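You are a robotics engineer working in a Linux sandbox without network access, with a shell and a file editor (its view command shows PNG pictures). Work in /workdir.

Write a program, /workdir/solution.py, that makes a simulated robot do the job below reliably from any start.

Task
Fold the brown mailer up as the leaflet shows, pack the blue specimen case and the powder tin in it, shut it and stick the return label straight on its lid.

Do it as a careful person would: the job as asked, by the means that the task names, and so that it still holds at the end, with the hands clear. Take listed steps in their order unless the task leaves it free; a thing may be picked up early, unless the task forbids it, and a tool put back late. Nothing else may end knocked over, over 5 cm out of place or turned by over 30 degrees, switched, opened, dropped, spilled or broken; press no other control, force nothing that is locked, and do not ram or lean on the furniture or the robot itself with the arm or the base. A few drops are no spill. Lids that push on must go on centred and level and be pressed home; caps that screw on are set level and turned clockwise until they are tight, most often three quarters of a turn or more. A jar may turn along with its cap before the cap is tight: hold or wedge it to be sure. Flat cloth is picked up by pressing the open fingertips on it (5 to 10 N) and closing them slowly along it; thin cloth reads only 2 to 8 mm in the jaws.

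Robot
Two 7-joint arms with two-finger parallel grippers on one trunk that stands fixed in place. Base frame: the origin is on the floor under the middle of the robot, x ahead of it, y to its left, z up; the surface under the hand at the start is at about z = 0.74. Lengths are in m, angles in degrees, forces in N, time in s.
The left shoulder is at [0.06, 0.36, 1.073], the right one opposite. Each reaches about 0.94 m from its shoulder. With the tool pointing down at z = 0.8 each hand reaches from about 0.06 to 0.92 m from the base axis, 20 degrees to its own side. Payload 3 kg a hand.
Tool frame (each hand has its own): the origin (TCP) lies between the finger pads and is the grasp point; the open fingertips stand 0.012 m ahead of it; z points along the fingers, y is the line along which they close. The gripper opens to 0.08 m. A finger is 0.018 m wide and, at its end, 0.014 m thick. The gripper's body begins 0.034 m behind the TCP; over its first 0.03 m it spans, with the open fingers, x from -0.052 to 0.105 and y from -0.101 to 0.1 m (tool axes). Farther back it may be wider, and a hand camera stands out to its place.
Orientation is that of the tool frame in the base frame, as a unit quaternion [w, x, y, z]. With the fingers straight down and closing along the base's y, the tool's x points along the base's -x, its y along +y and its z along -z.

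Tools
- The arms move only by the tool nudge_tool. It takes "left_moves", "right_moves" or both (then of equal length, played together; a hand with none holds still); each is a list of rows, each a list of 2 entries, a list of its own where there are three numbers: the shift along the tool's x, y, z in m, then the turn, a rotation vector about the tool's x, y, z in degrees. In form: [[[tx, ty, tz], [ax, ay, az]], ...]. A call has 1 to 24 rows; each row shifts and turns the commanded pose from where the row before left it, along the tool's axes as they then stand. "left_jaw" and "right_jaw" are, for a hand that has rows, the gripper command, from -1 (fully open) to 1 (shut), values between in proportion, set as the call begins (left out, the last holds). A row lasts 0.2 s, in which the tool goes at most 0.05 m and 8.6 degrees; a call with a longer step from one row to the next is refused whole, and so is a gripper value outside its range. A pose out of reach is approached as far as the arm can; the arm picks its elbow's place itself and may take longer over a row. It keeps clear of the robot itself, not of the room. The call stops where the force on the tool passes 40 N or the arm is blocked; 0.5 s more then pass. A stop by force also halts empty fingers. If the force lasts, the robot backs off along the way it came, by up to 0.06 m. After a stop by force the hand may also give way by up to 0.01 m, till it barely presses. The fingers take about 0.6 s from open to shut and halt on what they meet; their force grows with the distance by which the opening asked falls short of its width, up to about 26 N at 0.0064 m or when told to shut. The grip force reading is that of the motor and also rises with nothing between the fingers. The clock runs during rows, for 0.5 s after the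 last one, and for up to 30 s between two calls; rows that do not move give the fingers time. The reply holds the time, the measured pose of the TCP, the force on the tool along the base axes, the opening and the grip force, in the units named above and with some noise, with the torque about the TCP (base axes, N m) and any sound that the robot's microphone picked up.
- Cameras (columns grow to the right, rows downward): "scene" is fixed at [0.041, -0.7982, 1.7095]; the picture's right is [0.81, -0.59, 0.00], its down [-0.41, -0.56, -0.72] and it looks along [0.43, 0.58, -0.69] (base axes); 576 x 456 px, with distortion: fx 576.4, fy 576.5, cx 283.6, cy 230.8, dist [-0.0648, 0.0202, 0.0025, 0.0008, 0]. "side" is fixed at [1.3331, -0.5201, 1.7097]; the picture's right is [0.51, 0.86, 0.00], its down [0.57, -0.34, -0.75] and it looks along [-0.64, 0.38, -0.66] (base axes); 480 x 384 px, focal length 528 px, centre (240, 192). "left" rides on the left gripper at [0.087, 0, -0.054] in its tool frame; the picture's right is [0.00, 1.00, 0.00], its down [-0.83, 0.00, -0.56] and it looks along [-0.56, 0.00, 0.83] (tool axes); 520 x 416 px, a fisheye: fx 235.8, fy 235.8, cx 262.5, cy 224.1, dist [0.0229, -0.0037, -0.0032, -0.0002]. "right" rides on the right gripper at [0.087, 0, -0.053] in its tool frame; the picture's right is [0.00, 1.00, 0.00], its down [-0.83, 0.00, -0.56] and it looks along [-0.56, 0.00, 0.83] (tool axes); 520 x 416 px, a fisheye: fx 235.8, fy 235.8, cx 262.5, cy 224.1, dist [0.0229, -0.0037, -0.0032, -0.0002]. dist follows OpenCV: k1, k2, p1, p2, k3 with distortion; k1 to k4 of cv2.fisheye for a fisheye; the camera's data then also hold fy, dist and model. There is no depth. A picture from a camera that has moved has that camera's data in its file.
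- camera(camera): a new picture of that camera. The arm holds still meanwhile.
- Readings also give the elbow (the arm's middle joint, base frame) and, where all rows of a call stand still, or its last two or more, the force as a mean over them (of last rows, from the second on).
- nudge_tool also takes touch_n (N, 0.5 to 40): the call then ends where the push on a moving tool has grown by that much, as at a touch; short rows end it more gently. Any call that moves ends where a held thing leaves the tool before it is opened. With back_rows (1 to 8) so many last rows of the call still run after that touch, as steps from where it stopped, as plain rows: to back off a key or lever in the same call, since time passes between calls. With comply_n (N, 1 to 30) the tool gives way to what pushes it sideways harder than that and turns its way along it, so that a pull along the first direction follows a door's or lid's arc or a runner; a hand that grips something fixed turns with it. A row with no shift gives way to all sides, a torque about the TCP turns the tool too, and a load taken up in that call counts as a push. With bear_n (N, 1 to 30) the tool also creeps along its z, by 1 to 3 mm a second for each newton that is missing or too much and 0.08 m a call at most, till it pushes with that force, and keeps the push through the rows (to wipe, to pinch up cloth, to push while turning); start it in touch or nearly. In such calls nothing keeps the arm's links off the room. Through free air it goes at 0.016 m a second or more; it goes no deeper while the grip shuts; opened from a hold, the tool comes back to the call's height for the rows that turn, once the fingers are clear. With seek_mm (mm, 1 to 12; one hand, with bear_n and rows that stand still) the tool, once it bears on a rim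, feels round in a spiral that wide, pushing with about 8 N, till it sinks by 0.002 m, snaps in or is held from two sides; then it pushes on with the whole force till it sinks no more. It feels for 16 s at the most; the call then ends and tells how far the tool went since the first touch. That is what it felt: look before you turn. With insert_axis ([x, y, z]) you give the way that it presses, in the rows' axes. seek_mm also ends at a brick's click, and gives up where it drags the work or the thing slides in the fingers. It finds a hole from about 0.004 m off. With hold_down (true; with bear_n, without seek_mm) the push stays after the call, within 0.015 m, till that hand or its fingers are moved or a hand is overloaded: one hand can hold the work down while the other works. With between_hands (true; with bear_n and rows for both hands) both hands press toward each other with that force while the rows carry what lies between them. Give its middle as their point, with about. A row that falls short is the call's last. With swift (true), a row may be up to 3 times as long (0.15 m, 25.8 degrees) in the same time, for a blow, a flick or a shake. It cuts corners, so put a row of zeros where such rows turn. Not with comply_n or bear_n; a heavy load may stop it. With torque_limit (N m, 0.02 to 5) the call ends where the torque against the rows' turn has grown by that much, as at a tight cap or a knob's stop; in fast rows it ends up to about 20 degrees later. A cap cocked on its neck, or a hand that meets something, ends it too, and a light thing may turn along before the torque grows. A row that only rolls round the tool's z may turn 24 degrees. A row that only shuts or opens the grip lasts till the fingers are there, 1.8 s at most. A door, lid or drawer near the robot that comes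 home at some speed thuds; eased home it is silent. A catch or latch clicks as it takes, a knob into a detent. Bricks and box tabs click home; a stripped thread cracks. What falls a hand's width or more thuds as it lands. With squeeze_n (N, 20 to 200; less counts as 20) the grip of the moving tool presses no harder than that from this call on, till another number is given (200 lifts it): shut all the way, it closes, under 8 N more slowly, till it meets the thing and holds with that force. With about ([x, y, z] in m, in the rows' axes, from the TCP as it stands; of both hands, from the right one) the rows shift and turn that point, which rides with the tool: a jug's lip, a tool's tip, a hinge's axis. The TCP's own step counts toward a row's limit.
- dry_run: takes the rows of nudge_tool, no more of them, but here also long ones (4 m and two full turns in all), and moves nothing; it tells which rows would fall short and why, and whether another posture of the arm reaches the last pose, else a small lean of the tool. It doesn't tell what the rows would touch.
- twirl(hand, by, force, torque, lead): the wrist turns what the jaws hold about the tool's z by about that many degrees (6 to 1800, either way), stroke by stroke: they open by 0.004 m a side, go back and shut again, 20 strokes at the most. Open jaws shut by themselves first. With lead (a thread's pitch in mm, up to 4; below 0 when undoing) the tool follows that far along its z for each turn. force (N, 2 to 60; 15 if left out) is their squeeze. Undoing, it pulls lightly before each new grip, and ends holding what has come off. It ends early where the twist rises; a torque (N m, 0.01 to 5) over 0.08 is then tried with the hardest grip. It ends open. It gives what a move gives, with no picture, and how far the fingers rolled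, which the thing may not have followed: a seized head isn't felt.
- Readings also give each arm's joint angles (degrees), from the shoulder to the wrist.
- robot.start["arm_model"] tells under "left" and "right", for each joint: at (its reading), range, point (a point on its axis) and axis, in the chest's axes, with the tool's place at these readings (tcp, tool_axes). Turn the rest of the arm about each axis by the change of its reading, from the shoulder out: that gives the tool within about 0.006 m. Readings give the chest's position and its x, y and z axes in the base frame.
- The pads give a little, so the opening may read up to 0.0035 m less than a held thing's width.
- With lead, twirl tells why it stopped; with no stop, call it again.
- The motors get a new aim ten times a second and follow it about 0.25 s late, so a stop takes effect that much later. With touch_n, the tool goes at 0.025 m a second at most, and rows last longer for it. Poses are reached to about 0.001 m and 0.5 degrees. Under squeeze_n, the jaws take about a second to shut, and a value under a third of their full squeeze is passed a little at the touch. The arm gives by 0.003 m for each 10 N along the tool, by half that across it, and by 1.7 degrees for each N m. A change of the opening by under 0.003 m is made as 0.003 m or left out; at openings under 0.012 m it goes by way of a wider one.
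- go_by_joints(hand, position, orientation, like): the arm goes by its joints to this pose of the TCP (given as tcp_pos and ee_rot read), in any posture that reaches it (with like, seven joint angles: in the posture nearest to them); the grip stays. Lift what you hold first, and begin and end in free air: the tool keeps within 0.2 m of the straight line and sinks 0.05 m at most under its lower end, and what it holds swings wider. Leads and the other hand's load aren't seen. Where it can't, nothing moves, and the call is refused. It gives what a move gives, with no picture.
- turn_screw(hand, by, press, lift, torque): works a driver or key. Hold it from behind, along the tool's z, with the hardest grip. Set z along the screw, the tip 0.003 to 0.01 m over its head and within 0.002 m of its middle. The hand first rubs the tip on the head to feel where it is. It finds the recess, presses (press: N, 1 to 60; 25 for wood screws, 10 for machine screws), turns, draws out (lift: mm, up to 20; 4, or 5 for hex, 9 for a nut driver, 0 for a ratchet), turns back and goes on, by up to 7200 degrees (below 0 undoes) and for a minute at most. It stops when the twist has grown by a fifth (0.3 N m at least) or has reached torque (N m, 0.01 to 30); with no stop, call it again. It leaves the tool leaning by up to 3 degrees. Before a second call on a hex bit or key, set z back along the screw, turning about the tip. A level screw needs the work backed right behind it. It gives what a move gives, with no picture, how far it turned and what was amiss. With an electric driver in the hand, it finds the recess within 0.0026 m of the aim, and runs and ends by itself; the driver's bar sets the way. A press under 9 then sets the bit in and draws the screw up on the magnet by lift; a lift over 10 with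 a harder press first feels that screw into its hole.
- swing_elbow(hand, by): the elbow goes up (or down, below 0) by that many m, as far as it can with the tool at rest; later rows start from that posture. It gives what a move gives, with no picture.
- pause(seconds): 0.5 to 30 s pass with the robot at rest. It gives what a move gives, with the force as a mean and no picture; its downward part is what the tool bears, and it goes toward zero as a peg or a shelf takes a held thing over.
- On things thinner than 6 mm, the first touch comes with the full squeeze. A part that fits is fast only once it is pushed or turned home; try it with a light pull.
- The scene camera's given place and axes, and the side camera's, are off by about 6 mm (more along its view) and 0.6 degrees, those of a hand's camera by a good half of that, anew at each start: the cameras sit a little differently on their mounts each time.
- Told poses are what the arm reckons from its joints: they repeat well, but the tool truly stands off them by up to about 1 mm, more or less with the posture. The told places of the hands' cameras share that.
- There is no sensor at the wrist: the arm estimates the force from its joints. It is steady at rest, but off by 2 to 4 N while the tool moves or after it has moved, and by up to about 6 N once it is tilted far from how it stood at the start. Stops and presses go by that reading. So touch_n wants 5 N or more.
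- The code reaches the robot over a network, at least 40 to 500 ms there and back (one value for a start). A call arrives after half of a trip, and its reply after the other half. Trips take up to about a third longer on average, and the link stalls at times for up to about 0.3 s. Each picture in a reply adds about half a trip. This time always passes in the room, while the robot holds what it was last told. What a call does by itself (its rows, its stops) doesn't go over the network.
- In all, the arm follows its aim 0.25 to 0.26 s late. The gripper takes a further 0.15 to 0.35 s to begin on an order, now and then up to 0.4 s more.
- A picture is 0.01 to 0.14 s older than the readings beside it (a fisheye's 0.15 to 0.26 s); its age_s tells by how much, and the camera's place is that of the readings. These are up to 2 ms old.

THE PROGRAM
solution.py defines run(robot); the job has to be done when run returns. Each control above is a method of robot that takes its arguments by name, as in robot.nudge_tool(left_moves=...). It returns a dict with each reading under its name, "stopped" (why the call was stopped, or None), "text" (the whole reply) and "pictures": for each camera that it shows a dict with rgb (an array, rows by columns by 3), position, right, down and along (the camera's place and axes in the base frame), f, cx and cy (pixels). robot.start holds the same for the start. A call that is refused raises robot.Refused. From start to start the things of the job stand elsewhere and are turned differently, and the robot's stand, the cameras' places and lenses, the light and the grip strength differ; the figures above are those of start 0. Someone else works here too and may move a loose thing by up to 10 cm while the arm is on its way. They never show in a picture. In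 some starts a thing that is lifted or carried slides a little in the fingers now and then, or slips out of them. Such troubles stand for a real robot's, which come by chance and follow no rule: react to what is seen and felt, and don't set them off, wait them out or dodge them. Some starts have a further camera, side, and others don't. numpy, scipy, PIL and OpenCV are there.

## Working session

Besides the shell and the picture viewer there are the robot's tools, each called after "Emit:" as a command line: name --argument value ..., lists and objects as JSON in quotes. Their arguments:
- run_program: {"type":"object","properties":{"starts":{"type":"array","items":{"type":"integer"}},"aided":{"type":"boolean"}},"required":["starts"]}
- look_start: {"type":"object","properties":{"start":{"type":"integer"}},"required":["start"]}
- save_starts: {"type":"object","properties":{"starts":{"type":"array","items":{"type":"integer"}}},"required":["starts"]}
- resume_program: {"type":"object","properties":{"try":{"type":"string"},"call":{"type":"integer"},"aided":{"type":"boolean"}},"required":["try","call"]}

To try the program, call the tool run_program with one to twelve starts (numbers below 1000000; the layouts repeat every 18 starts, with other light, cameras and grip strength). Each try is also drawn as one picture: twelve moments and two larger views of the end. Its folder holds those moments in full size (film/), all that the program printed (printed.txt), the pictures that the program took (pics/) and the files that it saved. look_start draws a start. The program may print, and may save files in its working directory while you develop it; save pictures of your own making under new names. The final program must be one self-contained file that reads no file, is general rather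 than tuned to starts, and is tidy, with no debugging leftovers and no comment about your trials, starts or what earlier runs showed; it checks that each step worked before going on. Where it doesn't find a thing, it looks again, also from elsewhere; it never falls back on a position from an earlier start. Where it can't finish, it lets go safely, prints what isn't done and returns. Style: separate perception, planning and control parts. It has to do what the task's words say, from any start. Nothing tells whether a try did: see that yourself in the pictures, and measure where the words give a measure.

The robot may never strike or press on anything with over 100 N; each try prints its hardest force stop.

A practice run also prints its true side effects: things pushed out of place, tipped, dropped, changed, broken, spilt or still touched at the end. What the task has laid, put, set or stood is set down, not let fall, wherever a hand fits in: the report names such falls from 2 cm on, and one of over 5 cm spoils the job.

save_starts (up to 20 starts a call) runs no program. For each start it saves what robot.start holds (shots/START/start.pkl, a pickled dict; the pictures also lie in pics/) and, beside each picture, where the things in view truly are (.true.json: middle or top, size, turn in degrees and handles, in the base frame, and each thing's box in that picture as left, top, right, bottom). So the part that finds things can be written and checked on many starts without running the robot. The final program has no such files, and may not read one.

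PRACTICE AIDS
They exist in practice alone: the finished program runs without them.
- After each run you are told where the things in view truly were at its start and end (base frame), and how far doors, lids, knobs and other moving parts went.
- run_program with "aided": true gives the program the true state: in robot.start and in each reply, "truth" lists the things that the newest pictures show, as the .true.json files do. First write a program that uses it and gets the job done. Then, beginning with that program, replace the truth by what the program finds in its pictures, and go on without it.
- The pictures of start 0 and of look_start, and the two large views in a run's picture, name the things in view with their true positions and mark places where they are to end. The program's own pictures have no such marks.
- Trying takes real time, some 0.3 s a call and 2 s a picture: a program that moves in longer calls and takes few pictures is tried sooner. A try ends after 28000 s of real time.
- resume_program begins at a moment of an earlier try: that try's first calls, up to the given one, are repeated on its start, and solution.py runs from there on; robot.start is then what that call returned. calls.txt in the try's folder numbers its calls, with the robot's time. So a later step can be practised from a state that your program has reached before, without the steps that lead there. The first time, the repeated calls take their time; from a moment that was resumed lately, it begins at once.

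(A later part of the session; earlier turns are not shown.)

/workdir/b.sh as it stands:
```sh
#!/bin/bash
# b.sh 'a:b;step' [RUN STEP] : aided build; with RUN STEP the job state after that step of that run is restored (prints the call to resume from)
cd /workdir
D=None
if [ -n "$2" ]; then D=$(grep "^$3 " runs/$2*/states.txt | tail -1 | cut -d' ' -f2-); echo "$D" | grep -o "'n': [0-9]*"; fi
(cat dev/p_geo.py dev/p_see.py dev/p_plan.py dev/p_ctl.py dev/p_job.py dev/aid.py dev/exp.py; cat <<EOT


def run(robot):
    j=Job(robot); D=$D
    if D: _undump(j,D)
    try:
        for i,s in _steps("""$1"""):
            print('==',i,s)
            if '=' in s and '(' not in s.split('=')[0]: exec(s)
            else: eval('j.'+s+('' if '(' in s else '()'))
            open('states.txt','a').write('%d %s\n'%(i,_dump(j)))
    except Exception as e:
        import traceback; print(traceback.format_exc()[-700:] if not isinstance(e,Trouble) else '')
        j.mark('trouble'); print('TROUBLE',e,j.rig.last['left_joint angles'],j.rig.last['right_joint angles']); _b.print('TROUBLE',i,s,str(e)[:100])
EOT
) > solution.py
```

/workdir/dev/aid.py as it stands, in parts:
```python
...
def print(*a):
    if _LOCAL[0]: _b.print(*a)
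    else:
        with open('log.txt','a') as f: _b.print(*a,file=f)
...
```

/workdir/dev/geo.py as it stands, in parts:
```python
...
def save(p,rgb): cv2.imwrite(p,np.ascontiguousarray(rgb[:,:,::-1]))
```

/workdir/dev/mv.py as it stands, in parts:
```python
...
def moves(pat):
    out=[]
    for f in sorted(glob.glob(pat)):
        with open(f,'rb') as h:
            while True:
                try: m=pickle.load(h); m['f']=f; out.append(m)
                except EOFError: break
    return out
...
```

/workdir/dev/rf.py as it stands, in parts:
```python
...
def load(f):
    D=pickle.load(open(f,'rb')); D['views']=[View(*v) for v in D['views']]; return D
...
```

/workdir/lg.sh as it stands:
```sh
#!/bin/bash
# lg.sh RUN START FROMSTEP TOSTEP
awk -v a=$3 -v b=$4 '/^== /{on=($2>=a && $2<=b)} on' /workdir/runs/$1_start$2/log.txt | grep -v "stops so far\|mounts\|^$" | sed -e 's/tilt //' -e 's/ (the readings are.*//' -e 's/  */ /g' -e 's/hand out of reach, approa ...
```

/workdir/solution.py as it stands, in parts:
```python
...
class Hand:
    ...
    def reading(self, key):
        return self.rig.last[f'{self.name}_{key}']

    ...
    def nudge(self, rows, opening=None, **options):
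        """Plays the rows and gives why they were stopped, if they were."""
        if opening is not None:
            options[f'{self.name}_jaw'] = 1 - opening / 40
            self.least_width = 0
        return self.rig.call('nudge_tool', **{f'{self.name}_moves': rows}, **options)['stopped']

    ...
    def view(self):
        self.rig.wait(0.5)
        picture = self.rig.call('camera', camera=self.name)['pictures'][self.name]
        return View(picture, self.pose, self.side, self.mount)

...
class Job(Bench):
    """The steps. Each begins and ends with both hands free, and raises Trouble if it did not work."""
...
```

Emit:
run_program --starts '[19,34,35,21,26,30]' --aided true

```text
start 19: the program ran to its end; ended at 333 s after 191 calls; force stops 4, the hardest at 148 N; side effects: none; picture: runs/055_start19/film.png
truly, at the start (base frame, m): brown mailer middle [0.562, -0.078, 0.741], turned -59.0 degrees; blue specimen case middle [0.58, 0.231, 0.749], turned -116.0 degrees; brown mailer inside top [0.565, -0.076, 0.743], turned -59.0 degrees; powder tin middle [0.715, 0.282, 0.749], turned -90.0 degrees; return label middle [0.619, -0.363, 0.816], turned -76.0 degrees; brown mailer right front ear middle [0.547, -0.212, 0.741], turned to -0.0 degrees (shut 90.0, open 0.0); label feeder middle [0.661, -0.352, 0.777], turned -76.0 degrees; brown mailer right outer wall middle [0.623, -0.181, 0.741], turned to -0.0 degrees (shut 90.0, open 0.0); brown mailer right wall top middle [0.641, -0.211, 0.741], turned to -0.0 degrees (shut 90.0, open 0.0); brown mailer front wall middle [0.491, -0.12, 0.741], turned to 0.0 degrees (shut 90.0, open 0.0); brown mailer right inner wall middle [0.658, -0.24, 0.741], turned to -0.0 degrees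 (shut 90.0, open 0.0); brown mailer right back ear middle [0.687, -0.128, 0.741], turned to 0.0 degrees (shut 90.0, open 0.0); brown mailer left inner wall middle [0.465, 0.084, 0.741], turned to -0.0 degrees (shut 90.0, open 0.0); brown mailer left front ear middle [0.436, -0.027, 0.741], turned to -0.0 degrees (shut 90.0, open 0.0); brown mailer left wall top middle [0.482, 0.055, 0.741], turned to -0.0 degrees (shut 90.0, open 0.0); brown mailer back wall middle [0.633, -0.035, 0.741], turned to -0.0 degrees (shut 90.0, open 0.0)
truly, at the end (base frame, m): brown mailer middle [0.485, -0.048, 0.742], turned -84.0 degrees; blue specimen case middle [0.58, 0.231, 0.749], turned -116.0 degrees; brown mailer inside top [0.489, -0.048, 0.743], turned -84.0 degrees; powder tin middle [0.715, 0.282, 0.749], turned -90.0 degrees; return label middle [0.619, -0.363, 0.816], turned -76.0 degrees; brown mailer left lid wing middle [0.563, 0.06, 0.848], turned to -0.0 degrees (shut 90.0, open 0.0); brown mailer right lid wing middle [0.583, -0.139, 0.848], turned to 0.1 degrees (shut 90.0, open 0.0); label feeder middle [0.661, -0.352, 0.777], turned -76.0 degrees; brown mailer left back ear middle [0.536, 0.065, 0.77], turned to -0.8 degrees (shut 90.0, open 0.0); brown mailer right inner wall middle [0.504, -0.236, 0.742], turned to 0.0 degrees (shut 90.0, open 0.0); brown mailer right back ear middle [0.557, -0.149, 0.77], turned to 0.0 degrees (shut 90.0, open 0.0); brown mailer left inner wall middle [0.466, 0.14, 0.741], turned to 0.0 degrees (shut 90.0, open 0.0); brown mailer right wall top middle [0.5, -0.202, 0.742], turned to -0.0 degrees (shut 90.0, open 0.0); brown mailer tuck flap middle [0.599, -0.037, 0.921], turned to -1.2 degrees (shut 90.0, open 0.0); brown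 mailer left wall top middle [0.47, 0.106, 0.742], turned to -0.0 degrees (shut 90.0, open 0.0); brown mailer right outer wall middle [0.497, -0.168, 0.742], turned to 0.1 degrees (shut 90.0, open 0.0)
truly, parts that move: brown mailer right front ear turns from 90 (shut) to 0 (open) degrees: -0 at the start, -0 to 0.2 on the way, 0.2 at the end; brown mailer right outer wall turns from 90 (shut) to 0 (open) degrees: -0 at the start, -3.4 to 0.5 on the way, 0.1 at the end; brown mailer right wall top turns from 90 (shut) to 0 (open) degrees: -0 at the start, -0 to -0 on the way, -0 at the end; brown mailer front wall turns from 90 (shut) to 0 (open) degrees: 0 at the start, -47.7 to 86.3 on the way, 34.3 at the end; brown mailer right inner wall turns from 90 (shut) to 0 (open) degrees: -0 at the start, -0 to -0 on the way, 0 at the end; brown mailer right back ear turns from 90 (shut) to 0 (open) degrees: 0 at the start, 0 to 0 on the way, 0 at the end; brown mailer left inner wall turns from 90 (shut) to 0 (open) degrees: -0 at the start, -0 to 0.8 on the way, 0 at the end; brown mailer left front ear turns from 90 (shut) to 0 (open) degrees: -0 at the start, -0 to 0.1 on the way, 0.1 at the end
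TROUBLE 1 do(1) the right hand was stopped in row 7 (right hand): the force on the tool passed its limit at 58 N (th

start 34: the program ran to its end; ended at 1025 s after 523 calls; force stops 0; side effects: none; picture: runs/055_start34/film.png
truly, at the start (base frame, m): brown mailer middle [0.481, -0.01, 0.741], turned -66.0 degrees; blue specimen case middle [0.486, 0.364, 0.749], turned -113.0 degrees; brown mailer inside top [0.485, -0.008, 0.743], turned -66.0 degrees; powder tin middle [0.634, 0.398, 0.749], turned -109.0 degrees; return label middle [0.529, -0.293, 0.816], turned -94.0 degrees; brown mailer right back ear middle [0.599, -0.075, 0.741], turned to 0.0 degrees (shut 90.0, open 0.0); brown mailer right lid wing middle [0.672, -0.035, 0.741], turned to 0.0 degrees (shut 90.0, open 0.0); brown mailer right wall top middle [0.543, -0.151, 0.741], turned to -0.0 degrees (shut 90.0, open 0.0); brown mailer right inner wall middle [0.557, -0.182, 0.741], turned to -0.0 degrees (shut 90.0, open 0.0); brown mailer right outer wall middle [0.529, -0.119, 0.741], turned to -0.0 degrees (shut 90.0, open 0.0); label feeder middle [0.572, -0.295, 0.777], turned -94.0 degrees; brown mailer back wall middle [0.557, 0.024, 0.741], turned to -0.0 degrees (shut 90.0, open 0.0); brown mailer lid middle [0.631, 0.057, 0.741], turned to -0.0 degrees (shut 90.0, open 0.0); brown mailer right front ear middle [0.45, -0.141, 0.741], turned to -0.0 degrees (shut 90.0, open 0.0); brown mailer tuck flap middle [0.703, 0.088, 0.741], turned to -0.0 degrees (shut 90.0, open 0.0); brown mailer front wall middle [0.405, -0.043, 0.741], turned to 0.0 degrees (shut 90.0, open 0.0)
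truly, at the end (base frame, m): brown mailer middle [0.455, 0.055, 0.741], turned -92.0 degrees; blue specimen case middle [0.46, 0.081, 0.752], turned -2.0 degrees; brown mailer inside top [0.459, 0.055, 0.743], turned -92.0 degrees; powder tin middle [0.447, 0.03, 0.752], turned -111.0 degrees; return label middle [0.453, 0.057, 0.804], turned -91.0 degrees; label feeder middle [0.572, -0.295, 0.777], turned -94.0 degrees; brown mailer left wall top middle [0.458, 0.14, 0.804], turned to 94.2 degrees (shut 90.0, open 0.0); brown mailer right wall top middle [0.451, -0.03, 0.805], turned to 90.4 degrees (shut 90.0, open 0.0); brown mailer left back ear middle [0.487, 0.139, 0.771], turned to 89.5 degrees (shut 90.0, open 0.0); brown mailer right back ear middle [0.479, -0.031, 0.771], turned to 89.5 degrees (shut 90.0, open 0.0); brown mailer left outer wall middle [0.459, 0.144, 0.773], turned to 89.6 degrees (shut 90.0, open 0.0); brown mailer right outer wall middle [0.451, -0.033, 0.773], turned to 89.6 degrees (shut 90.0, open 0.0); brown mailer left inner wall middle [0.458, 0.136, 0.773], turned to 85.1 degrees (shut 90.0, open 0.0); brown mailer left lid wing middle [0.459, 0.128, 0.779], turned to 99.0 degrees (shut 90.0, open 0.0); brown mailer right inner wall middle [0.451, -0.026, 0.774], turned to 89.0 degrees (shut 90.0, open 0.0); brown mailer right lid wing middle [0.453, -0.017, 0.78], turned to 103.3 degrees (shut 90.0, open 0.0)
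truly, parts that move: brown mailer right back ear turns from 90 (shut) to 0 (open) degrees: 0 at the start, 0 to 157.3 on the way, 89.5 at the end; brown mailer right lid wing turns from 90 (shut) to 0 (open) degrees: 0 at the start, -0.1 to 172 on the way, 103.3 at the end; brown mailer right wall top turns from 90 (shut) to 0 (open) degrees: -0 at the start, -0 to 99.5 on the way, 90.4 at the end; brown mailer right inner wall turns from 90 (shut) to 0 (open) degrees: -0 at the start, -0 to 108.7 on the way, 89 at the end; brown mailer right outer wall turns from 90 (shut) to 0 (open) degrees: -0 at the start, -3.7 to 90.4 on the way, 89.6 at the end; brown mailer back wall turns from 90 (shut) to 0 (open) degrees: -0 at the start, -0 to 139.3 on the way, 91.1 at the end; brown mailer lid turns from 90 (shut) to 0 (open) degrees: -0 at the start, -3.3 to 91.5 on the way, 91.5 at the end; brown mailer right front ear turns from 90 (shut) to 0 (open) degrees: -0 at the start, -2.7 to 149.5 on the way, 89.4 at the end

start 35: the program ran to its end; ended at 897 s after 521 calls; force stops 0; side effects: none; picture: runs/055_start35/film.png
truly, at the start (base frame, m): brown mailer middle [0.496, 0.005, 0.741], turned -95.0 degrees; blue specimen case middle [0.503, 0.294, 0.749], turned -82.0 degrees; brown mailer inside top [0.5, 0.005, 0.743], turned -95.0 degrees; powder tin middle [0.635, 0.308, 0.749], turned -122.0 degrees; return label middle [0.543, -0.346, 0.816], turned -73.0 degrees; brown mailer left inner wall middle [0.511, 0.193, 0.741], turned to -0.0 degrees (shut 90.0, open 0.0); brown mailer left wall top middle [0.508, 0.16, 0.741], turned to -0.0 degrees (shut 90.0, open 0.0); brown mailer left outer wall middle [0.506, 0.125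, 0.741], turned to -0.0 degrees (shut 90.0, open 0.0); brown mailer left back ear middle [0.586, 0.106, 0.741], turned to 0.0 degrees (shut 90.0, open 0.0); brown mailer left front ear middle [0.423, 0.119, 0.741], turned to -0.0 degrees (shut 90.0, open 0.0); brown mailer right back ear middle [0.569, -0.108, 0.741], turned to 0.0 degrees (shut 90.0, open 0.0); brown mailer left lid wing middle [0.668, 0.092, 0.741], turned to 0.0 degrees (shut 90.0, open 0.0); brown mailer right outer wall middle [0.486, -0.114, 0.741], turned to -0.0 degrees (shut 90.0, open 0.0); brown mailer right wall top middle [0.484, -0.149, 0.741], turned to -0.0 degrees (shut 90.0, open 0.0); brown mailer right inner wall middle [0.481, -0.183, 0.741], turned to -0.0 degrees (shut 90.0, open 0.0); brown mailer right lid wing middle [0.652, -0.108, 0.741], turned to 0.0 degrees (shut 90.0, open 0.0)
truly, at the end (base frame, m): brown mailer middle [0.454, -0.01, 0.741], turned -93.0 degrees; blue specimen case middle [0.455, 0.017, 0.752], turned -2.0 degrees; brown mailer inside top [0.458, -0.01, 0.743], turned -93.0 degrees; powder tin middle [0.444, -0.037, 0.752], turned -125.0 degrees; return label middle [0.454, -0.006, 0.804], turned -93.0 degrees; label feeder middle [0.584, -0.334, 0.777], turned -73.0 degrees; brown mailer left wall top middle [0.459, 0.075, 0.804], turned to 93.9 degrees (shut 90.0, open 0.0); brown mailer right wall top middle [0.45, -0.095, 0.804], turned to 92.7 degrees (shut 90.0, open 0.0); brown mailer left back ear middle [0.487, 0.074, 0.771], turned to 89.5 degrees (shut 90.0, open 0.0); brown mailer right back ear middle [0.478, -0.096, 0.771], turned to 89.5 degrees (shut 90.0, open 0.0); brown mailer left outer wall middle [0.459, 0.078, 0.773], turned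 to 89.6 degrees (shut 90.0, open 0.0); brown mailer right outer wall middle [0.45, -0.098, 0.773], turned to 89.6 degrees (shut 90.0, open 0.0); brown mailer left inner wall middle [0.458, 0.071, 0.773], turned to 85.4 degrees (shut 90.0, open 0.0); brown mailer left lid wing middle [0.459, 0.063, 0.779], turned to 98.8 degrees (shut 90.0, open 0.0); brown mailer right inner wall middle [0.45, -0.091, 0.774], turned to 86.7 degrees (shut 90.0, open 0.0); brown mailer right lid wing middle [0.452, -0.082, 0.78], turned to 103.3 degrees (shut 90.0, open 0.0)
truly, parts that move: brown mailer left inner wall turns from 90 (shut) to 0 (open) degrees: -0 at the start, -0 to 108.9 on the way, 85.4 at the end; brown mailer left wall top turns from 90 (shut) to 0 (open) degrees: -0 at the start, -0.4 to 99.3 on the way, 93.9 at the end; brown mailer left outer wall turns from 90 (shut) to 0 (open) degrees: -0 at the start, -2.9 to 90.4 on the way, 89.6 at the end; brown mailer left back ear turns from 90 (shut) to 0 (open) degrees: 0 at the start, -2.4 to 155.9 on the way, 89.5 at the end; brown mailer left front ear turns from 90 (shut) to 0 (open) degrees: -0 at the start, -3 to 149.8 on the way, 89.4 at the end; brown mailer right back ear turns from 90 (shut) to 0 (open) degrees: 0 at the start, 0 to 158.1 on the way, 89.5 at the end; brown mailer left lid wing turns from 90 (shut) to 0 (open) degrees: 0 at the start, -0.4 to 172 on the way, 98.8 at the end; brown mailer right outer wall turns from 90 (shut) to 0 (open) degrees: -0 at the start, -3.4 to 90.4 on the way, 89.6 at the end

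start 21: the program ran to its end; ended at 1087 s after 547 calls; force stops 0; side effects: none; picture: runs/055_start21/film.png
truly, at the start (base frame, m): brown mailer middle [0.525, -0.052, 0.741], turned -110.0 degrees; blue specimen case middle [0.484, 0.3, 0.749], turned -71.0 degrees; brown mailer inside top [0.529, -0.054, 0.743], turned -110.0 degrees; powder tin middle [0.635, 0.352, 0.749], turned -103.0 degrees; return label middle [0.536, -0.319, 0.816], turned -80.0 degrees; brown mailer right lid wing middle [0.646, -0.202, 0.741], turned to 0.0 degrees (shut 90.0, open 0.0); label feeder middle [0.578, -0.311, 0.777], turned -80.0 degrees; brown mailer lid middle [0.68, -0.108, 0.741], turned to -0.0 degrees (shut 90.0, open 0.0); brown mailer right back ear middle [0.566, -0.181, 0.741], turned to 0.0 degrees (shut 90.0, open 0.0); brown mailer tuck flap middle [0.753, -0.134, 0.741], turned to -0.0 degrees (shut 90.0, open 0.0); brown mailer back wall middle [0.604, -0.08, 0.741], turned to -0.0 degrees (shut 90.0, open 0.0); brown mailer left inner wall middle [0.589, 0.125, 0.741], turned to -0.0 degrees (shut 90.0, open 0.0); brown mailer left wall top middle [0.578, 0.093, 0.741], turned to -0.0 degrees (shut 90.0, open 0.0); brown mailer right outer wall middle [0.485, -0.165, 0.741], turned to -0.0 degrees (shut 90.0, open 0.0); brown mailer left lid wing middle [0.714, -0.014, 0.741], turned to 0.0 degrees (shut 90.0, open 0.0); brown mailer right wall top middle [0.473, -0.198, 0.741], turned to -0.0 degrees (shut 90.0, open 0.0)
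truly, at the end (base frame, m): brown mailer middle [0.454, 0.006, 0.741], turned -92.0 degrees; blue specimen case middle [0.459, 0.033, 0.752], turned -2.0 degrees; brown mailer inside top [0.458, 0.006, 0.743], turned -92.0 degrees; powder tin middle [0.446, -0.019, 0.752], turned -104.0 degrees; return label middle [0.451, 0.008, 0.804], turned -92.0 degrees; label feeder middle [0.578, -0.311, 0.777], turned -80.0 degrees; brown mailer right wall top middle [0.451, -0.079, 0.804], turned to 91.7 degrees (shut 90.0, open 0.0); brown mailer left wall top middle [0.457, 0.092, 0.804], turned to 94.0 degrees (shut 90.0, open 0.0); brown mailer right back ear middle [0.479, -0.08, 0.771], turned to 89.5 degrees (shut 90.0, open 0.0); brown mailer left back ear middle [0.486, 0.09, 0.771], turned to 89.5 degrees (shut 90.0, open 0.0); brown mailer left outer wall middle [0.458, 0.095, 0.773], turned to 89.6 degrees (shut 90.0, open 0.0); brown mailer right outer wall middle [0.451, -0.082, 0.773], turned to 89.6 degrees (shut 90.0, open 0.0); brown mailer right inner wall middle [0.451, -0.075, 0.774], turned to 87.7 degrees (shut 90.0, open 0.0); brown mailer left inner wall middle [0.457, 0.088, 0.773], turned to 85.3 degrees (shut 90.0, open 0.0); brown mailer left lid wing middle [0.459, 0.08, 0.779], turned to 99.3 degrees (shut 90.0, open 0.0); brown mailer right lid wing middle [0.453, -0.065, 0.78], turned to 103.3 degrees (shut 90.0, open 0.0)
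truly, parts that move: brown mailer right lid wing turns from 90 (shut) to 0 (open) degrees: 0 at the start, -0.1 to 172 on the way, 103.3 at the end; brown mailer lid turns from 90 (shut) to 0 (open) degrees: -0 at the start, -3.3 to 91.5 on the way, 91.5 at the end; brown mailer right back ear turns from 90 (shut) to 0 (open) degrees: 0 at the start, 0 to 157.6 on the way, 89.5 at the end; brown mailer tuck flap turns from 90 (shut) to 0 (open) degrees: -0 at the start, -0 to 124.2 on the way, 88.1 at the end; brown mailer back wall turns from 90 (shut) to 0 (open) degrees: -0 at the start, -0 to 130.4 on the way, 91.2 at the end; brown mailer left inner wall turns from 90 (shut) to 0 (open) degrees: -0 at the start, -0 to 110.4 on the way, 85.3 at the end; brown mailer left wall top turns from 90 (shut) to 0 (open) degrees: -0 at the start, -0.4 to 99.6 on the way, 94 at the end; brown mailer right outer wall turns from 90 (shut) to 0 (open) degrees: -0 at the start, -3.4 to 90.4 on the way, 89.6 at the end

start 26: the program ran to its end; ended at 1070 s after 520 calls; force stops 0; side effects: none; picture: runs/055_start26/film.png
truly, at the start (base frame, m): brown mailer middle [0.52, -0.008, 0.741], turned -63.0 degrees; blue specimen case middle [0.501, 0.318, 0.749], turned -71.0 degrees; brown mailer inside top [0.523, -0.006, 0.743], turned -63.0 degrees; powder tin middle [0.635, 0.35, 0.749], turned -67.0 degrees; return label middle [0.554, -0.314, 0.816], turned -121.0 degrees; label feeder middle [0.591, -0.336, 0.777], turned -121.0 degrees; brown mailer right inner wall middle [0.605, -0.176, 0.741], turned to -0.0 degrees (shut 90.0, open 0.0); brown mailer right wall top middle [0.59, -0.146, 0.741], turned to -0.0 degrees (shut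 90.0, open 0.0); brown mailer right front ear middle [0.496, -0.141, 0.741], turned to -0.0 degrees (shut 90.0, open 0.0); brown mailer right outer wall middle [0.574, -0.115, 0.741], turned to -0.0 degrees (shut 90.0, open 0.0); brown mailer left lid wing middle [0.621, 0.156, 0.741], turned to 0.0 degrees (shut 90.0, open 0.0); brown mailer right back ear middle [0.641, -0.067, 0.741], turned to 0.0 degrees (shut 90.0, open 0.0); brown mailer left back ear middle [0.544, 0.125, 0.741], turned to 0.0 degrees (shut 90.0, open 0.0); brown mailer left inner wall middle [0.434, 0.16, 0.741], turned to -0.0 degrees (shut 90.0, open 0.0); brown mailer front wall middle [0.446, -0.045, 0.741], turned to 0.0 degrees (shut 90.0, open 0.0); brown mailer left wall top middle [0.45, 0.13, 0.741], turned to -0.0 degrees (shut 90.0, open 0.0)
truly, at the end (base frame, m): brown mailer middle [0.452, 0.021, 0.741], turned -92.0 degrees; blue specimen case middle [0.457, 0.047, 0.752], turned -1.0 degrees; brown mailer inside top [0.456, 0.021, 0.743], turned -92.0 degrees; powder tin middle [0.445, -0.005, 0.752], turned -69.0 degrees; return label middle [0.454, 0.022, 0.804], turned -93.0 degrees; label feeder middle [0.591, -0.336, 0.777], turned -121.0 degrees; brown mailer left wall top middle [0.455, 0.106, 0.804], turned to 94.1 degrees (shut 90.0, open 0.0); brown mailer right wall top middle [0.449, -0.065, 0.805], turned to 90.4 degrees (shut 90.0, open 0.0); brown mailer left back ear middle [0.483, 0.105, 0.771], turned to 89.5 degrees (shut 90.0, open 0.0); brown mailer right back ear middle [0.478, -0.065, 0.771], turned to 89.5 degrees (shut 90.0, open 0.0); brown mailer left outer wall middle [0.455, 0.109, 0.773], turned to 89.6 degrees (shut 90.0, open 0.0); brown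 mailer right outer wall middle [0.449, -0.068, 0.773], turned to 89.6 degrees (shut 90.0, open 0.0); brown mailer left inner wall middle [0.455, 0.102, 0.773], turned to 85.2 degrees (shut 90.0, open 0.0); brown mailer left lid wing middle [0.456, 0.094, 0.779], turned to 99.3 degrees (shut 90.0, open 0.0); brown mailer right inner wall middle [0.449, -0.061, 0.774], turned to 89.0 degrees (shut 90.0, open 0.0); brown mailer right lid wing middle [0.451, -0.051, 0.78], turned to 103.2 degrees (shut 90.0, open 0.0)
truly, parts that move: brown mailer right inner wall turns from 90 (shut) to 0 (open) degrees: -0 at the start, -0 to 110.1 on the way, 89 at the end; brown mailer right wall top turns from 90 (shut) to 0 (open) degrees: -0 at the start, -0 to 96.1 on the way, 90.4 at the end; brown mailer right front ear turns from 90 (shut) to 0 (open) degrees: -0 at the start, -3 to 151.3 on the way, 89.4 at the end; brown mailer right outer wall turns from 90 (shut) to 0 (open) degrees: -0 at the start, -3.6 to 90.5 on the way, 89.6 at the end; brown mailer left lid wing turns from 90 (shut) to 0 (open) degrees: 0 at the start, -0.5 to 172 on the way, 99.3 at the end; brown mailer right back ear turns from 90 (shut) to 0 (open) degrees: 0 at the start, 0 to 156.2 on the way, 89.5 at the end; brown mailer left back ear turns from 90 (shut) to 0 (open) degrees: 0 at the start, -2.2 to 156.8 on the way, 89.5 at the end; brown mailer left inner wall turns from 90 (shut) to 0 (open) degrees: -0 at the start, -0 to 110.1 on the way, 85.2 at the end

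start 30: the program ran to its end; ended at 1020 s after 523 calls; force stops 0; side effects: none; picture: runs/055_start30/film.png
truly, at the start (base frame, m): brown mailer middle [0.544, -0.036, 0.741], turned -106.0 degrees; blue specimen case middle [0.473, 0.268, 0.749], turned -117.0 degrees; brown mailer inside top [0.548, -0.037, 0.743], turned -106.0 degrees; powder tin middle [0.636, 0.225, 0.749], turned -101.0 degrees; return label middle [0.549, -0.371, 0.816], turned -75.0 degrees; brown mailer right back ear middle [0.594, -0.162, 0.741], turned to 0.0 degrees (shut 90.0, open 0.0); brown mailer right lid wing middle [0.675, -0.177, 0.741], turned to 0.0 degrees (shut 90.0, open 0.0); brown mailer right outer wall middle [0.512, -0.152, 0.741], turned to -0.0 degrees (shut 90.0, open 0.0); brown mailer right wall top middle [0.502, -0.185, 0.741], turned to -0.0 degrees (shut 90.0, open 0.0); brown mailer right inner wall middle [0.493, -0.218, 0.741], turned to -0.0 degrees (shut 90.0, open 0.0); label feeder middle [0.591, -0.36, 0.777], turned -75.0 degrees; brown mailer back wall middle [0.624, -0.059, 0.741], turned to -0.0 degrees (shut 90.0, open 0.0); brown mailer lid middle [0.702, -0.081, 0.741], turned to -0.0 degrees (shut 90.0, open 0.0); brown mailer right front ear middle [0.436, -0.118, 0.741], turned to -0.0 degrees (shut 90.0, open 0.0); brown mailer tuck flap middle [0.777, -0.101, 0.741], turned to -0.0 degrees (shut 90.0, open 0.0); brown mailer front wall middle [0.464, -0.014, 0.741], turned to 0.0 degrees (shut 90.0, open 0.0)
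truly, at the end (base frame, m): brown mailer middle [0.46, -0.036, 0.741], turned -93.0 degrees; blue specimen case middle [0.464, -0.009, 0.752], turned -2.0 degrees; brown mailer inside top [0.464, -0.036, 0.743], turned -93.0 degrees; powder tin middle [0.449, -0.061, 0.752], turned -103.0 degrees; return label middle [0.46, -0.033, 0.804], turned -93.0 degrees; label feeder middle [0.591, -0.36, 0.777], turned -75.0 degrees; brown mailer left wall top middle [0.464, 0.049, 0.804], turned to 94.3 degrees (shut 90.0, open 0.0); brown mailer right wall top middle [0.455, -0.121, 0.804], turned to 91.2 degrees (shut 90.0, open 0.0); brown mailer left back ear middle [0.493, 0.047, 0.771], turned to 89.5 degrees (shut 90.0, open 0.0); brown mailer right back ear middle [0.483, -0.123, 0.771], turned to 89.5 degrees (shut 90.0, open 0.0); brown mailer left outer wall middle [0.465, 0.052, 0.773], turned to 89.6 degrees (shut 90.0, open 0.0); brown mailer right outer wall middle [0.455, -0.125, 0.773], turned to 89.6 degrees (shut 90.0, open 0.0); brown mailer left inner wall middle [0.464, 0.045, 0.773], turned to 85.0 degrees (shut 90.0, open 0.0); brown mailer left lid wing middle [0.465, 0.037, 0.779], turned to 99.2 degrees (shut 90.0, open 0.0); brown mailer right inner wall middle [0.455, -0.117, 0.774], turned to 88.2 degrees (shut 90.0, open 0.0); brown mailer right lid wing middle [0.457, -0.108, 0.78], turned to 103.3 degrees (shut 90.0, open 0.0)
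truly, parts that move: brown mailer right back ear turns from 90 (shut) to 0 (open) degrees: 0 at the start, 0 to 158.3 on the way, 89.5 at the end; brown mailer right lid wing turns from 90 (shut) to 0 (open) degrees: 0 at the start, 0 to 172 on the way, 103.3 at the end; brown mailer right outer wall turns from 90 (shut) to 0 (open) degrees: -0 at the start, -3.3 to 90.4 on the way, 89.6 at the end; brown mailer right wall top turns from 90 (shut) to 0 (open) degrees: -0 at the start, -0 to 96.2 on the way, 91.2 at the end; brown mailer right inner wall turns from 90 (shut) to 0 (open) degrees: -0 at the start, -0 to 109.8 on the way, 88.2 at the end; brown mailer back wall turns from 90 (shut) to 0 (open) degrees: -0 at the start, -0 to 130.8 on the way, 91.1 at the end; brown mailer lid turns from 90 (shut) to 0 (open) degrees: -0 at the start, -3 to 91.5 on the way, 91.5 at the end; brown mailer right front ear turns from 90 (shut) to 0 (open) degrees: -0 at the start, -4.1 to 151.9 on the way, 89.4 at the end
```

```bash
cd /workdir && for s in 19 34 35 21 26 30; do echo "# $s $(grep -E '^top ' runs/055_start$s/log.txt | grep -oE ' (lbe|rbe|lw|rw)=[0-9]+' | tr -d '\n')"; awk '/^== /{st=$2} /^Trouble/{print st,$0}' runs/055_start$s/log.txt | cut -c1-130; done; ./lg.sh 055 19 0 1 200
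```

```text
# 19 
1 Trouble: the right hand was stopped in row 2 (left hand): the force on the tool passed its limit at 148 N (the readings are from
1 Trouble: the right hand was stopped in row 7 (right hand): the force on the tool passed its limit at 54 N (the readings are from
1 Trouble: the right hand was stopped in row 6 (right hand): the force on the tool passed its limit at 50 N (the readings are from
1 Trouble: the right hand was stopped in row 7 (right hand): the force on the tool passed its limit at 58 N (the readings are from
# 34  lbe=156 rbe=157 lbe=88
# 35  lbe=155 rbe=158 lbe=87
# 21  lbe=156 rbe=158 lbe=88
8 Trouble: the case is not where it seemed to be.
# 26  lbe=156 rbe=156 lbe=89
# 30  lbe=158 rbe=158 lbe=89
== 0 survey
 SEEN 1 survey q=0.89 err -1.1 0.8 -0.1 
survey t46 c29 562 -78 30.9 0 F [-1 -1 0] [ 0 -1 0] w 79.9 79.9 z 179.5 180.4
== 1 do(1)
 SEEN 2 locate q=0.84 err -1.0 0.8 -0.1 
drag t70 c41 475 -63 4.5 0 F [-1 0 0] [0 0 0] w 79.9 79.9 z 108.0 180.2
 SEEN 3 locate q=0.96 err -1.0 0.1 -0.3 
pin t92 c53 475 -63 4.0 0 F [-6 5 28] [-1 -1 1] w 79.9 79.9 z 2.8 180.5
grip t102 c57 474 -64 3.9 1 fw=33 F [-5 5 28] [ 3 -2 -2] w 79.9 3.0 z 2.8 20.2
 J [ -1 32 26 136 -44 20 -22] [ 16 25 26 155 -138 60 78]
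placed t104 c59 469 -53 -1.3 2 fw=32 F [ 0 -1 0] [2 0 0] w 79.9 3.0 z 109.4 19.7
 SEEN 4 locate q=0.84 err -1.7 1.2 -0.3 fw=35/32
hold t124 c70 469 -53 -1.0 2 fw=31 F [-4 3 11] [1 0 0] w 59.7 3.0 z 5.7 20.7
 J [ -3 69 45 74 -35 72 -137] [ 18 26 29 153 -129 63 78]
143 t134 c73 566 -54 -0.0 143 fw=-48 l=4 low=-3 row=-3 F [4 2 8] [ 1 -1 18] w 59.7 3.0 z 6.0 96.7
0 t144 c76 469 -53 -0.7 2 fw=31 bw=66 F [ 0 0 -2] [1 0 1] w 60.1 3.0 z 180.1 20.8
 SEEN 5 locate q=0.80 err -1.8 0.7 -0.1 fw=35/31 bw=64/66 l=0/-99
pin t162 c87 469 -54 -1.0 1 fw=33 F [-7 5 28] [ 3 0 -2] w 79.9 3.0 z 3.0 20.4
88 t165 c88 471 -55 -0.3 0 fw=86 bw=66 F [-6 4 28] [-3 0 -1] w 79.9 3.0 z 3.0 31.7
 STOP stopped in row 2 (left hand): the force on the tool passed its limit at 148 N
trouble t168 c90 479 -57 1.3 0 fw=34 bw=67 F [-2 0 1] [-3 1 2] w 79.9 79.9 z 5.0 42.9
 J [ -3 32 27 136 -43 20 -29] [ -6 22 33 147 -48 17 -19]
Trouble: the right hand was stopped in row 2 (left hand): the force on the tool passed its limit at 148 N
 SEEN 6 locate q=0.92 err -0.7 0.1 0.2 fw=32/-99 bw=68/-99 l=-1/-0
 SEEN 7 locate q=0.93 err -1.4 0.6 -0.2 fw=33/-99 bw=67/67 l=-0/-0
 SEEN 8 locate q=0.91 err -0.6 -0.1 0.3 fw=32/-99 bw=68/67 l=-1/-0
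pin t214 c119 480 -57 1.0 0 bw=67 fw=34 F [-7 5 28] [-1 -2 -1] w 79.9 79.9 z 2.9 180.0
 STOP stopped in row 7 (right hand): the force on the tool passed its limit at 54 N
trouble t218 c121 482 -55 2.0 0 bw=69 F [ 1 0 -1] [ 2 -1 2] w 79.9 79.9 z 3.2 149.2
 J [ -3 32 27 135 -43 21 -26] [-24 16 49 134 -24 33 -43]
Trouble: the right hand was stopped in row 7 (right hand): the force on the tool passed its limit at 54 N
 SEEN 9 locate q=0.92 err -0.5 0.3 0.5 fw=33/-99 bw=69/69 l=-1/-0
 SEEN 10 locate q=0.95 err -1.6 0.5 0.1 fw=32/-99 bw=69/-99 l=-1/-0
 SEEN 11 locate q=0.90 err -0.7 0.6 0.4 fw=33/-99 bw=69/69 l=-1/-0
pin t264 c150 482 -55 2.0 0 bw=69 fw=34 F [-7 4 28] [-1 -2 0] w 79.9 79.9 z 2.7 181.2
 STOP stopped in row 6 (right hand): the force on the tool passed its limit at 50 N
trouble t269 c152 483 -54 3.0 0 bw=68 F [ 0 -1 2] [ 0 -2 -1] w 79.9 79.9 z 3.1 146.8
 J [ -3 32 27 135 -44 21 -25] [-26 18 51 132 -23 38 -50]
Trouble: the right hand was stopped in row 6 (right hand): the force on the tool passed its limit at 50 N
 SEEN 12 locate q=0.92 err -0.8 0.8 -0.4 fw=33/-99 bw=68/68 l=-0/-0
 SEEN 13 locate q=0.94 err -1.2 0.7 -0.0 fw=33/-99 bw=68/68 l=-0/-0
 SEEN 14 locate q=0.92 err -1.4 0.8 -0.4 fw=33/-99 bw=68/68 l=-1/-0
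pin t316 c181 483 -55 3.0 0 bw=68 fw=34 F [-7 3 28] [-1 0 0] w 79.9 79.9 z 2.9 180.1
 STOP stopped in row 7 (right hand): the force on the tool passed its limit at 58 N
trouble t320 c183 485 -48 6.0 0 bw=71 F [0 0 0] [-2 -1 0] w 79.9 79.9 z 3.7 150.9
 J [ -3 32 27 136 -44 20 -25] [-24 17 50 133 -24 34 -44]
Trouble: the right hand was stopped in row 7 (right hand): the force on the tool passed its limit at 58 N
trouble t332 c191 485 -48 6.0 0 F [ 0 -1 -1] [ 0 1 -2] w 79.9 79.9 z 180.2 180.0
 J [-28 14 46 128 -14 43 -59] [-40 7 46 136 -8 36 -77]
TROUBLE the right hand was stopped in row 7 (right hand): the force on the tool passed its limit at 58 N
```

View /workdir/runs/055_start19/film.png

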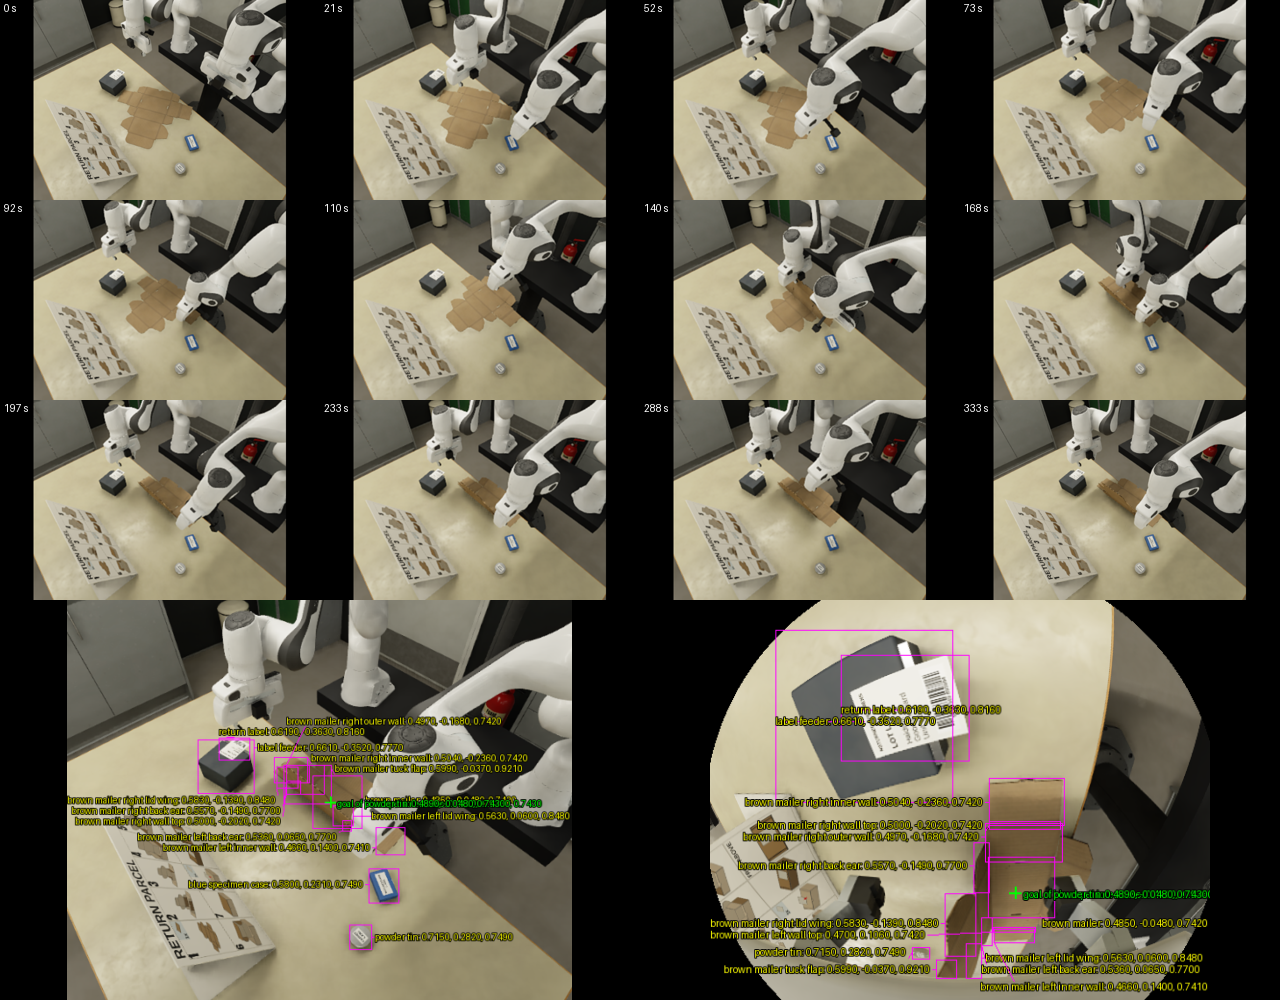

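```bash
cd /workdir && cat > dev/mv2.py <<'EOF'
import pickle,sys,numpy as np
f=open('runs/%s/moves.pkl'%sys.argv[1],'rb'); a,b=int(sys.argv[2]),int(sys.argv[3])
while True:
    try: d=pickle.load(f)
    except EOFError: break
    if a<=d['n']<=b:
        r=d['r']; k=d['k']; h=[x for x in('left','right') if x+'_moves' in k or k.get('hand')==x]
        print(d['n'],d['tool'][:5],h,len(k.get((h or [''])[0]+'_moves',[])),'t%.1f'%r['clock'],*[('%s %s %s'%(x[0].upper(),np.round(np.array(r[x+'_tcp_pos'])*1e3-(0,0,740)).astype(int),np.round(r[x+'_joint angles']).astype(int))) for x in('left','right')],(r['stopped'] or '')[:int(sys.argv[4]) if len(sys.argv)>4 else 60])
EOF
python3 dev/mv2.py 055_start19 86 91 400 | sed 's/  */ /g'; echo; python3 dev/mv2.py 054_start1 87 92 | sed 's/  */ /g'; python3 - <<'EOF'
import pickle
f=open('/workdir/runs/055_start19/moves.pkl','rb')
while True:
    d=pickle.load(f)
    if d['n']==90: print(d['r']['text'][:1500]); print([[[round(x,3) for x in a] for a in r] for r in d['k']['right_moves']][:4]); break
EOF
```

```text
86 nudge ['left'] 1 t159.7 L [471 116 16] [ -3 32 27 136 -43 20 -29] R [ 382 -107 27] [ 23 26 25 153 -128 62 78] 
87 nudge ['left'] 10 t162.5 L [471 116 15] [ -3 32 27 136 -44 20 -29] R [ 382 -107 27] [ 23 26 25 153 -128 62 78] 
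88 nudge ['right'] 8 t164.9 L [472 116 15] [ -3 32 27 136 -44 20 -29] R [ 416 -108 44] [ -4 24 31 146 -50 17 -17] 
89 nudge ['right'] 3 t167.1 L [472 116 15] [ -3 32 27 136 -44 20 -29] R [ 415 -108 44] [ -4 24 31 146 -50 16 -17] 
90 nudge ['right'] 8 t168.2 L [470 115 17] [ -3 32 27 136 -43 20 -29] R [ 410 -107 55] [ -6 22 33 147 -48 17 -19] stopped in row 2 (left hand): the force on the tool passed its limit at 148 N (the readings are from after the stop); the commanded pose is now the measured one
91 nudge ['left'] 3 t170.0 L [472 116 16] [ -3 32 27 136 -43 20 -29] R [ 412 -107 53] [ -6 22 33 147 -48 17 -18] 

87 nudge ['left'] 10 t142.3 L [473 115 15] [ -2 32 27 136 -43 20 -29] R [ 382 -109 27] [ 23 25 25 153 -128 61 78] 
88 nudge ['right'] 8 t144.6 L [473 114 15] [ -2 32 27 135 -43 20 -29] R [ 416 -110 44] [ -5 24 31 146 -49 17 -18] 
89 nudge ['right'] 3 t146.6 L [473 114 15] [ -2 32 27 135 -43 20 -29] R [ 416 -110 44] [ -5 24 31 146 -49 17 -17] 
90 nudge ['right'] 8 t149.6 L [473 114 15] [ -2 32 27 135 -43 20 -29] R [ 558 -300 191] [-41 5 48 138 -6 36 -78] 
91 nudge ['left'] 6 t151.4 L [558 192 194] [-28 11 47 131 -12 42 -64] R [ 559 -300 191] [-41 5 48 138 -6 36 -78] 
92 go_by ['left'] 0 t153.5 L [558 191 192] [ 18 8 1 131 0 41 -71] R [ 559 -300 191] [-41 5 48 138 -6 36 -78] 
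clock: 168.2
left_tcp_pos: [0.4695, 0.1152, 0.7572]
left_ee_rot: [0.001, 0.711, 0.703, 0.001]
left_ft_force: [-2.0, -0.2, 1.0]
left_wrist_torque: [-0.13, -0.25, 0.17]
left_gripper_width: 0.0799
left_grasp_force: 0.0
left_joint angles: [-2.7, 31.9, 26.8, 135.9, -43.3, 20.4, -28.7]
left_elbow: [0.291, 0.334, 1.302]
right_tcp_pos: [0.4104, -0.1067, 0.7951]
right_ee_rot: [-0.024, 0.707, -0.706, 0.015]
right_ft_force: [-2.7, 0.6, 1.8]
right_wrist_torque: [0.02, -0.35, 0.02]
right_gripper_width: 0.0799
right_grasp_force: 0.0
right_joint angles: [-5.9, 21.6, 33.4, 147.0, -47.5, 16.9, -18.8]
right_elbow: [0.244, -0.333, 1.3421]
right joints allow a turn about the tool's z of: [220.0, -200.0]
chest position: [-0.0025, 0.0006, 1.0731]
chest axes: [[1.0, -0.0002, 0.0023], [0.0002, 1.0, -0.0005], [-0.0023, 0.0005, 1.0]]
stops so far: 1, the hardest at 148 N
stopped in row 2 (left hand): the force on the tool passed its limit at 148 N (the readings are from after the stop); the commanded pose is now the measured one
[[[-0.0, 0.008, -0.035], [0.0, 0.0, 0.0]], [[-0.0, 0.008, -0.035], [0.0, 0.0, 0.0]], [[0.032, -0.028, -0.012], [0.0, 0.0, 0.0]], [[0.032, -0.028, -0.012], [0.0, 0.0, 0.0]]]
```

```bash
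cd /workdir && ls runs/055_start19/film/ | tr '\n' ' '; python3 - <<'EOF'
import pickle
f=open('/workdir/runs/055_start19/moves.pkl','rb')
while True:
    d=pickle.load(f)
    if 87<=d['n']<=90: r=d['r']; print(d['n'],r['left_tcp_pos'],r['left_ft_force'],r['left_wrist_torque'],'|',r['right_tcp_pos'],r['right_ft_force'],r['right_gripper_width'],{k:v for k,v in d['k'].items() if 'moves' not in k})
    if d['n']==90: break
import glob
from PIL import Image
fs=sorted(glob.glob('/workdir/runs/055_start19/film/*'))
im=Image.open(fs[7]); print(fs[7],im.size); w,h=im.size
im.crop((w*.35,h*.15,w*.85,h*.7)).resize((900,int(900*h*.55/(w*.5))),Image.LANCZOS).save('/workdir/v/a.png')
EOF
sed -n '86,93p' runs/055_start19/calls.txt | cut -c1-120
```

```text
00_0s.png 01_21s.png 02_52s.png 03_73s.png 04_92s.png 05_110s.png 06_140s.png 07_168s.png 08_197s.png 09_233s.png 10_288s.png 11_333s.png 87 [0.4713, 0.1163, 0.7552] [-7.0, 4.7, 27.7] [0.16, 0.06, 0.07] | [0.3822, -0.1073, 0.7672] [2.6, 0.3, -2.0] 0.003 {'bear_n': 28, 'insert_axis': [-4.201556431413113e-19, -2.9239527559682835e-19, 1.0]}
88 [0.4717, 0.1159, 0.7552] [-6.3, 3.7, 28.2] [0.2, 0.08, 0.24] | [0.4156, -0.1084, 0.7839] [-2.6, -0.3, -0.8] 0.003 {}
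89 [0.4717, 0.1159, 0.7552] [-4.7, 2.8, 27.1] [0.14, 0.12, 0.24] | [0.4154, -0.1077, 0.7836] [-0.1, -1.8, -0.6] 0.0799 {'right_jaw': -1.0}
90 [0.4695, 0.1152, 0.7572] [-2.0, -0.2, 1.0] [-0.13, -0.25, 0.17] | [0.4104, -0.1067, 0.7951] [-2.7, 0.6, 1.8] 0.0799 {}
/workdir/runs/055_start19/film/07_168s.png (640, 400)
86 159.7 s nudge_tool
87 162.5 s nudge_tool
88 164.9 s nudge_tool
89 167.1 s nudge_tool
90 168.2 s nudge_tool
91 170.0 s nudge_tool
92 171.1 s nudge_tool
93 172.5 s nudge_tool
```

View /workdir/v/a.png

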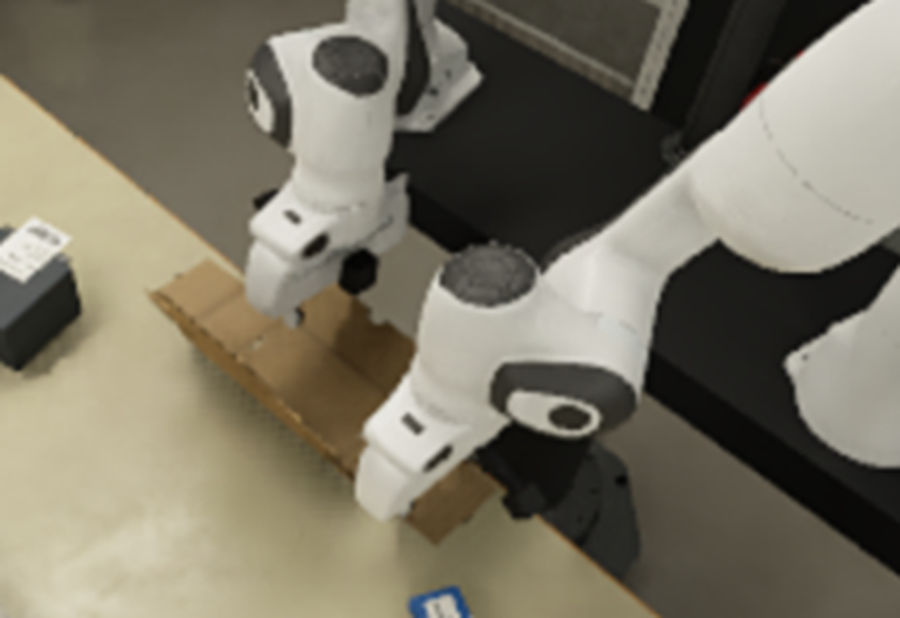

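```bash
cd /workdir && cat > dev/exp.py <<'EOF'
def _x1(j):
    j.mark('start')
    rows=[[[0,0.008,-0.035],[0,0,0]]]
    for k in range(2):
        j.right.nudge(rows); j.mark('row')
        print('   tcp',j.left.reading('tcp_pos'),j.right.reading('tcp_pos'))
        j.right.view(); j.left.view(); j.mark('seen')
Job.x1=_x1
EOF
./b.sh 'x1' 055_start19 0; python3 -m py_compile solution.py
```

```text
'n': 29
```

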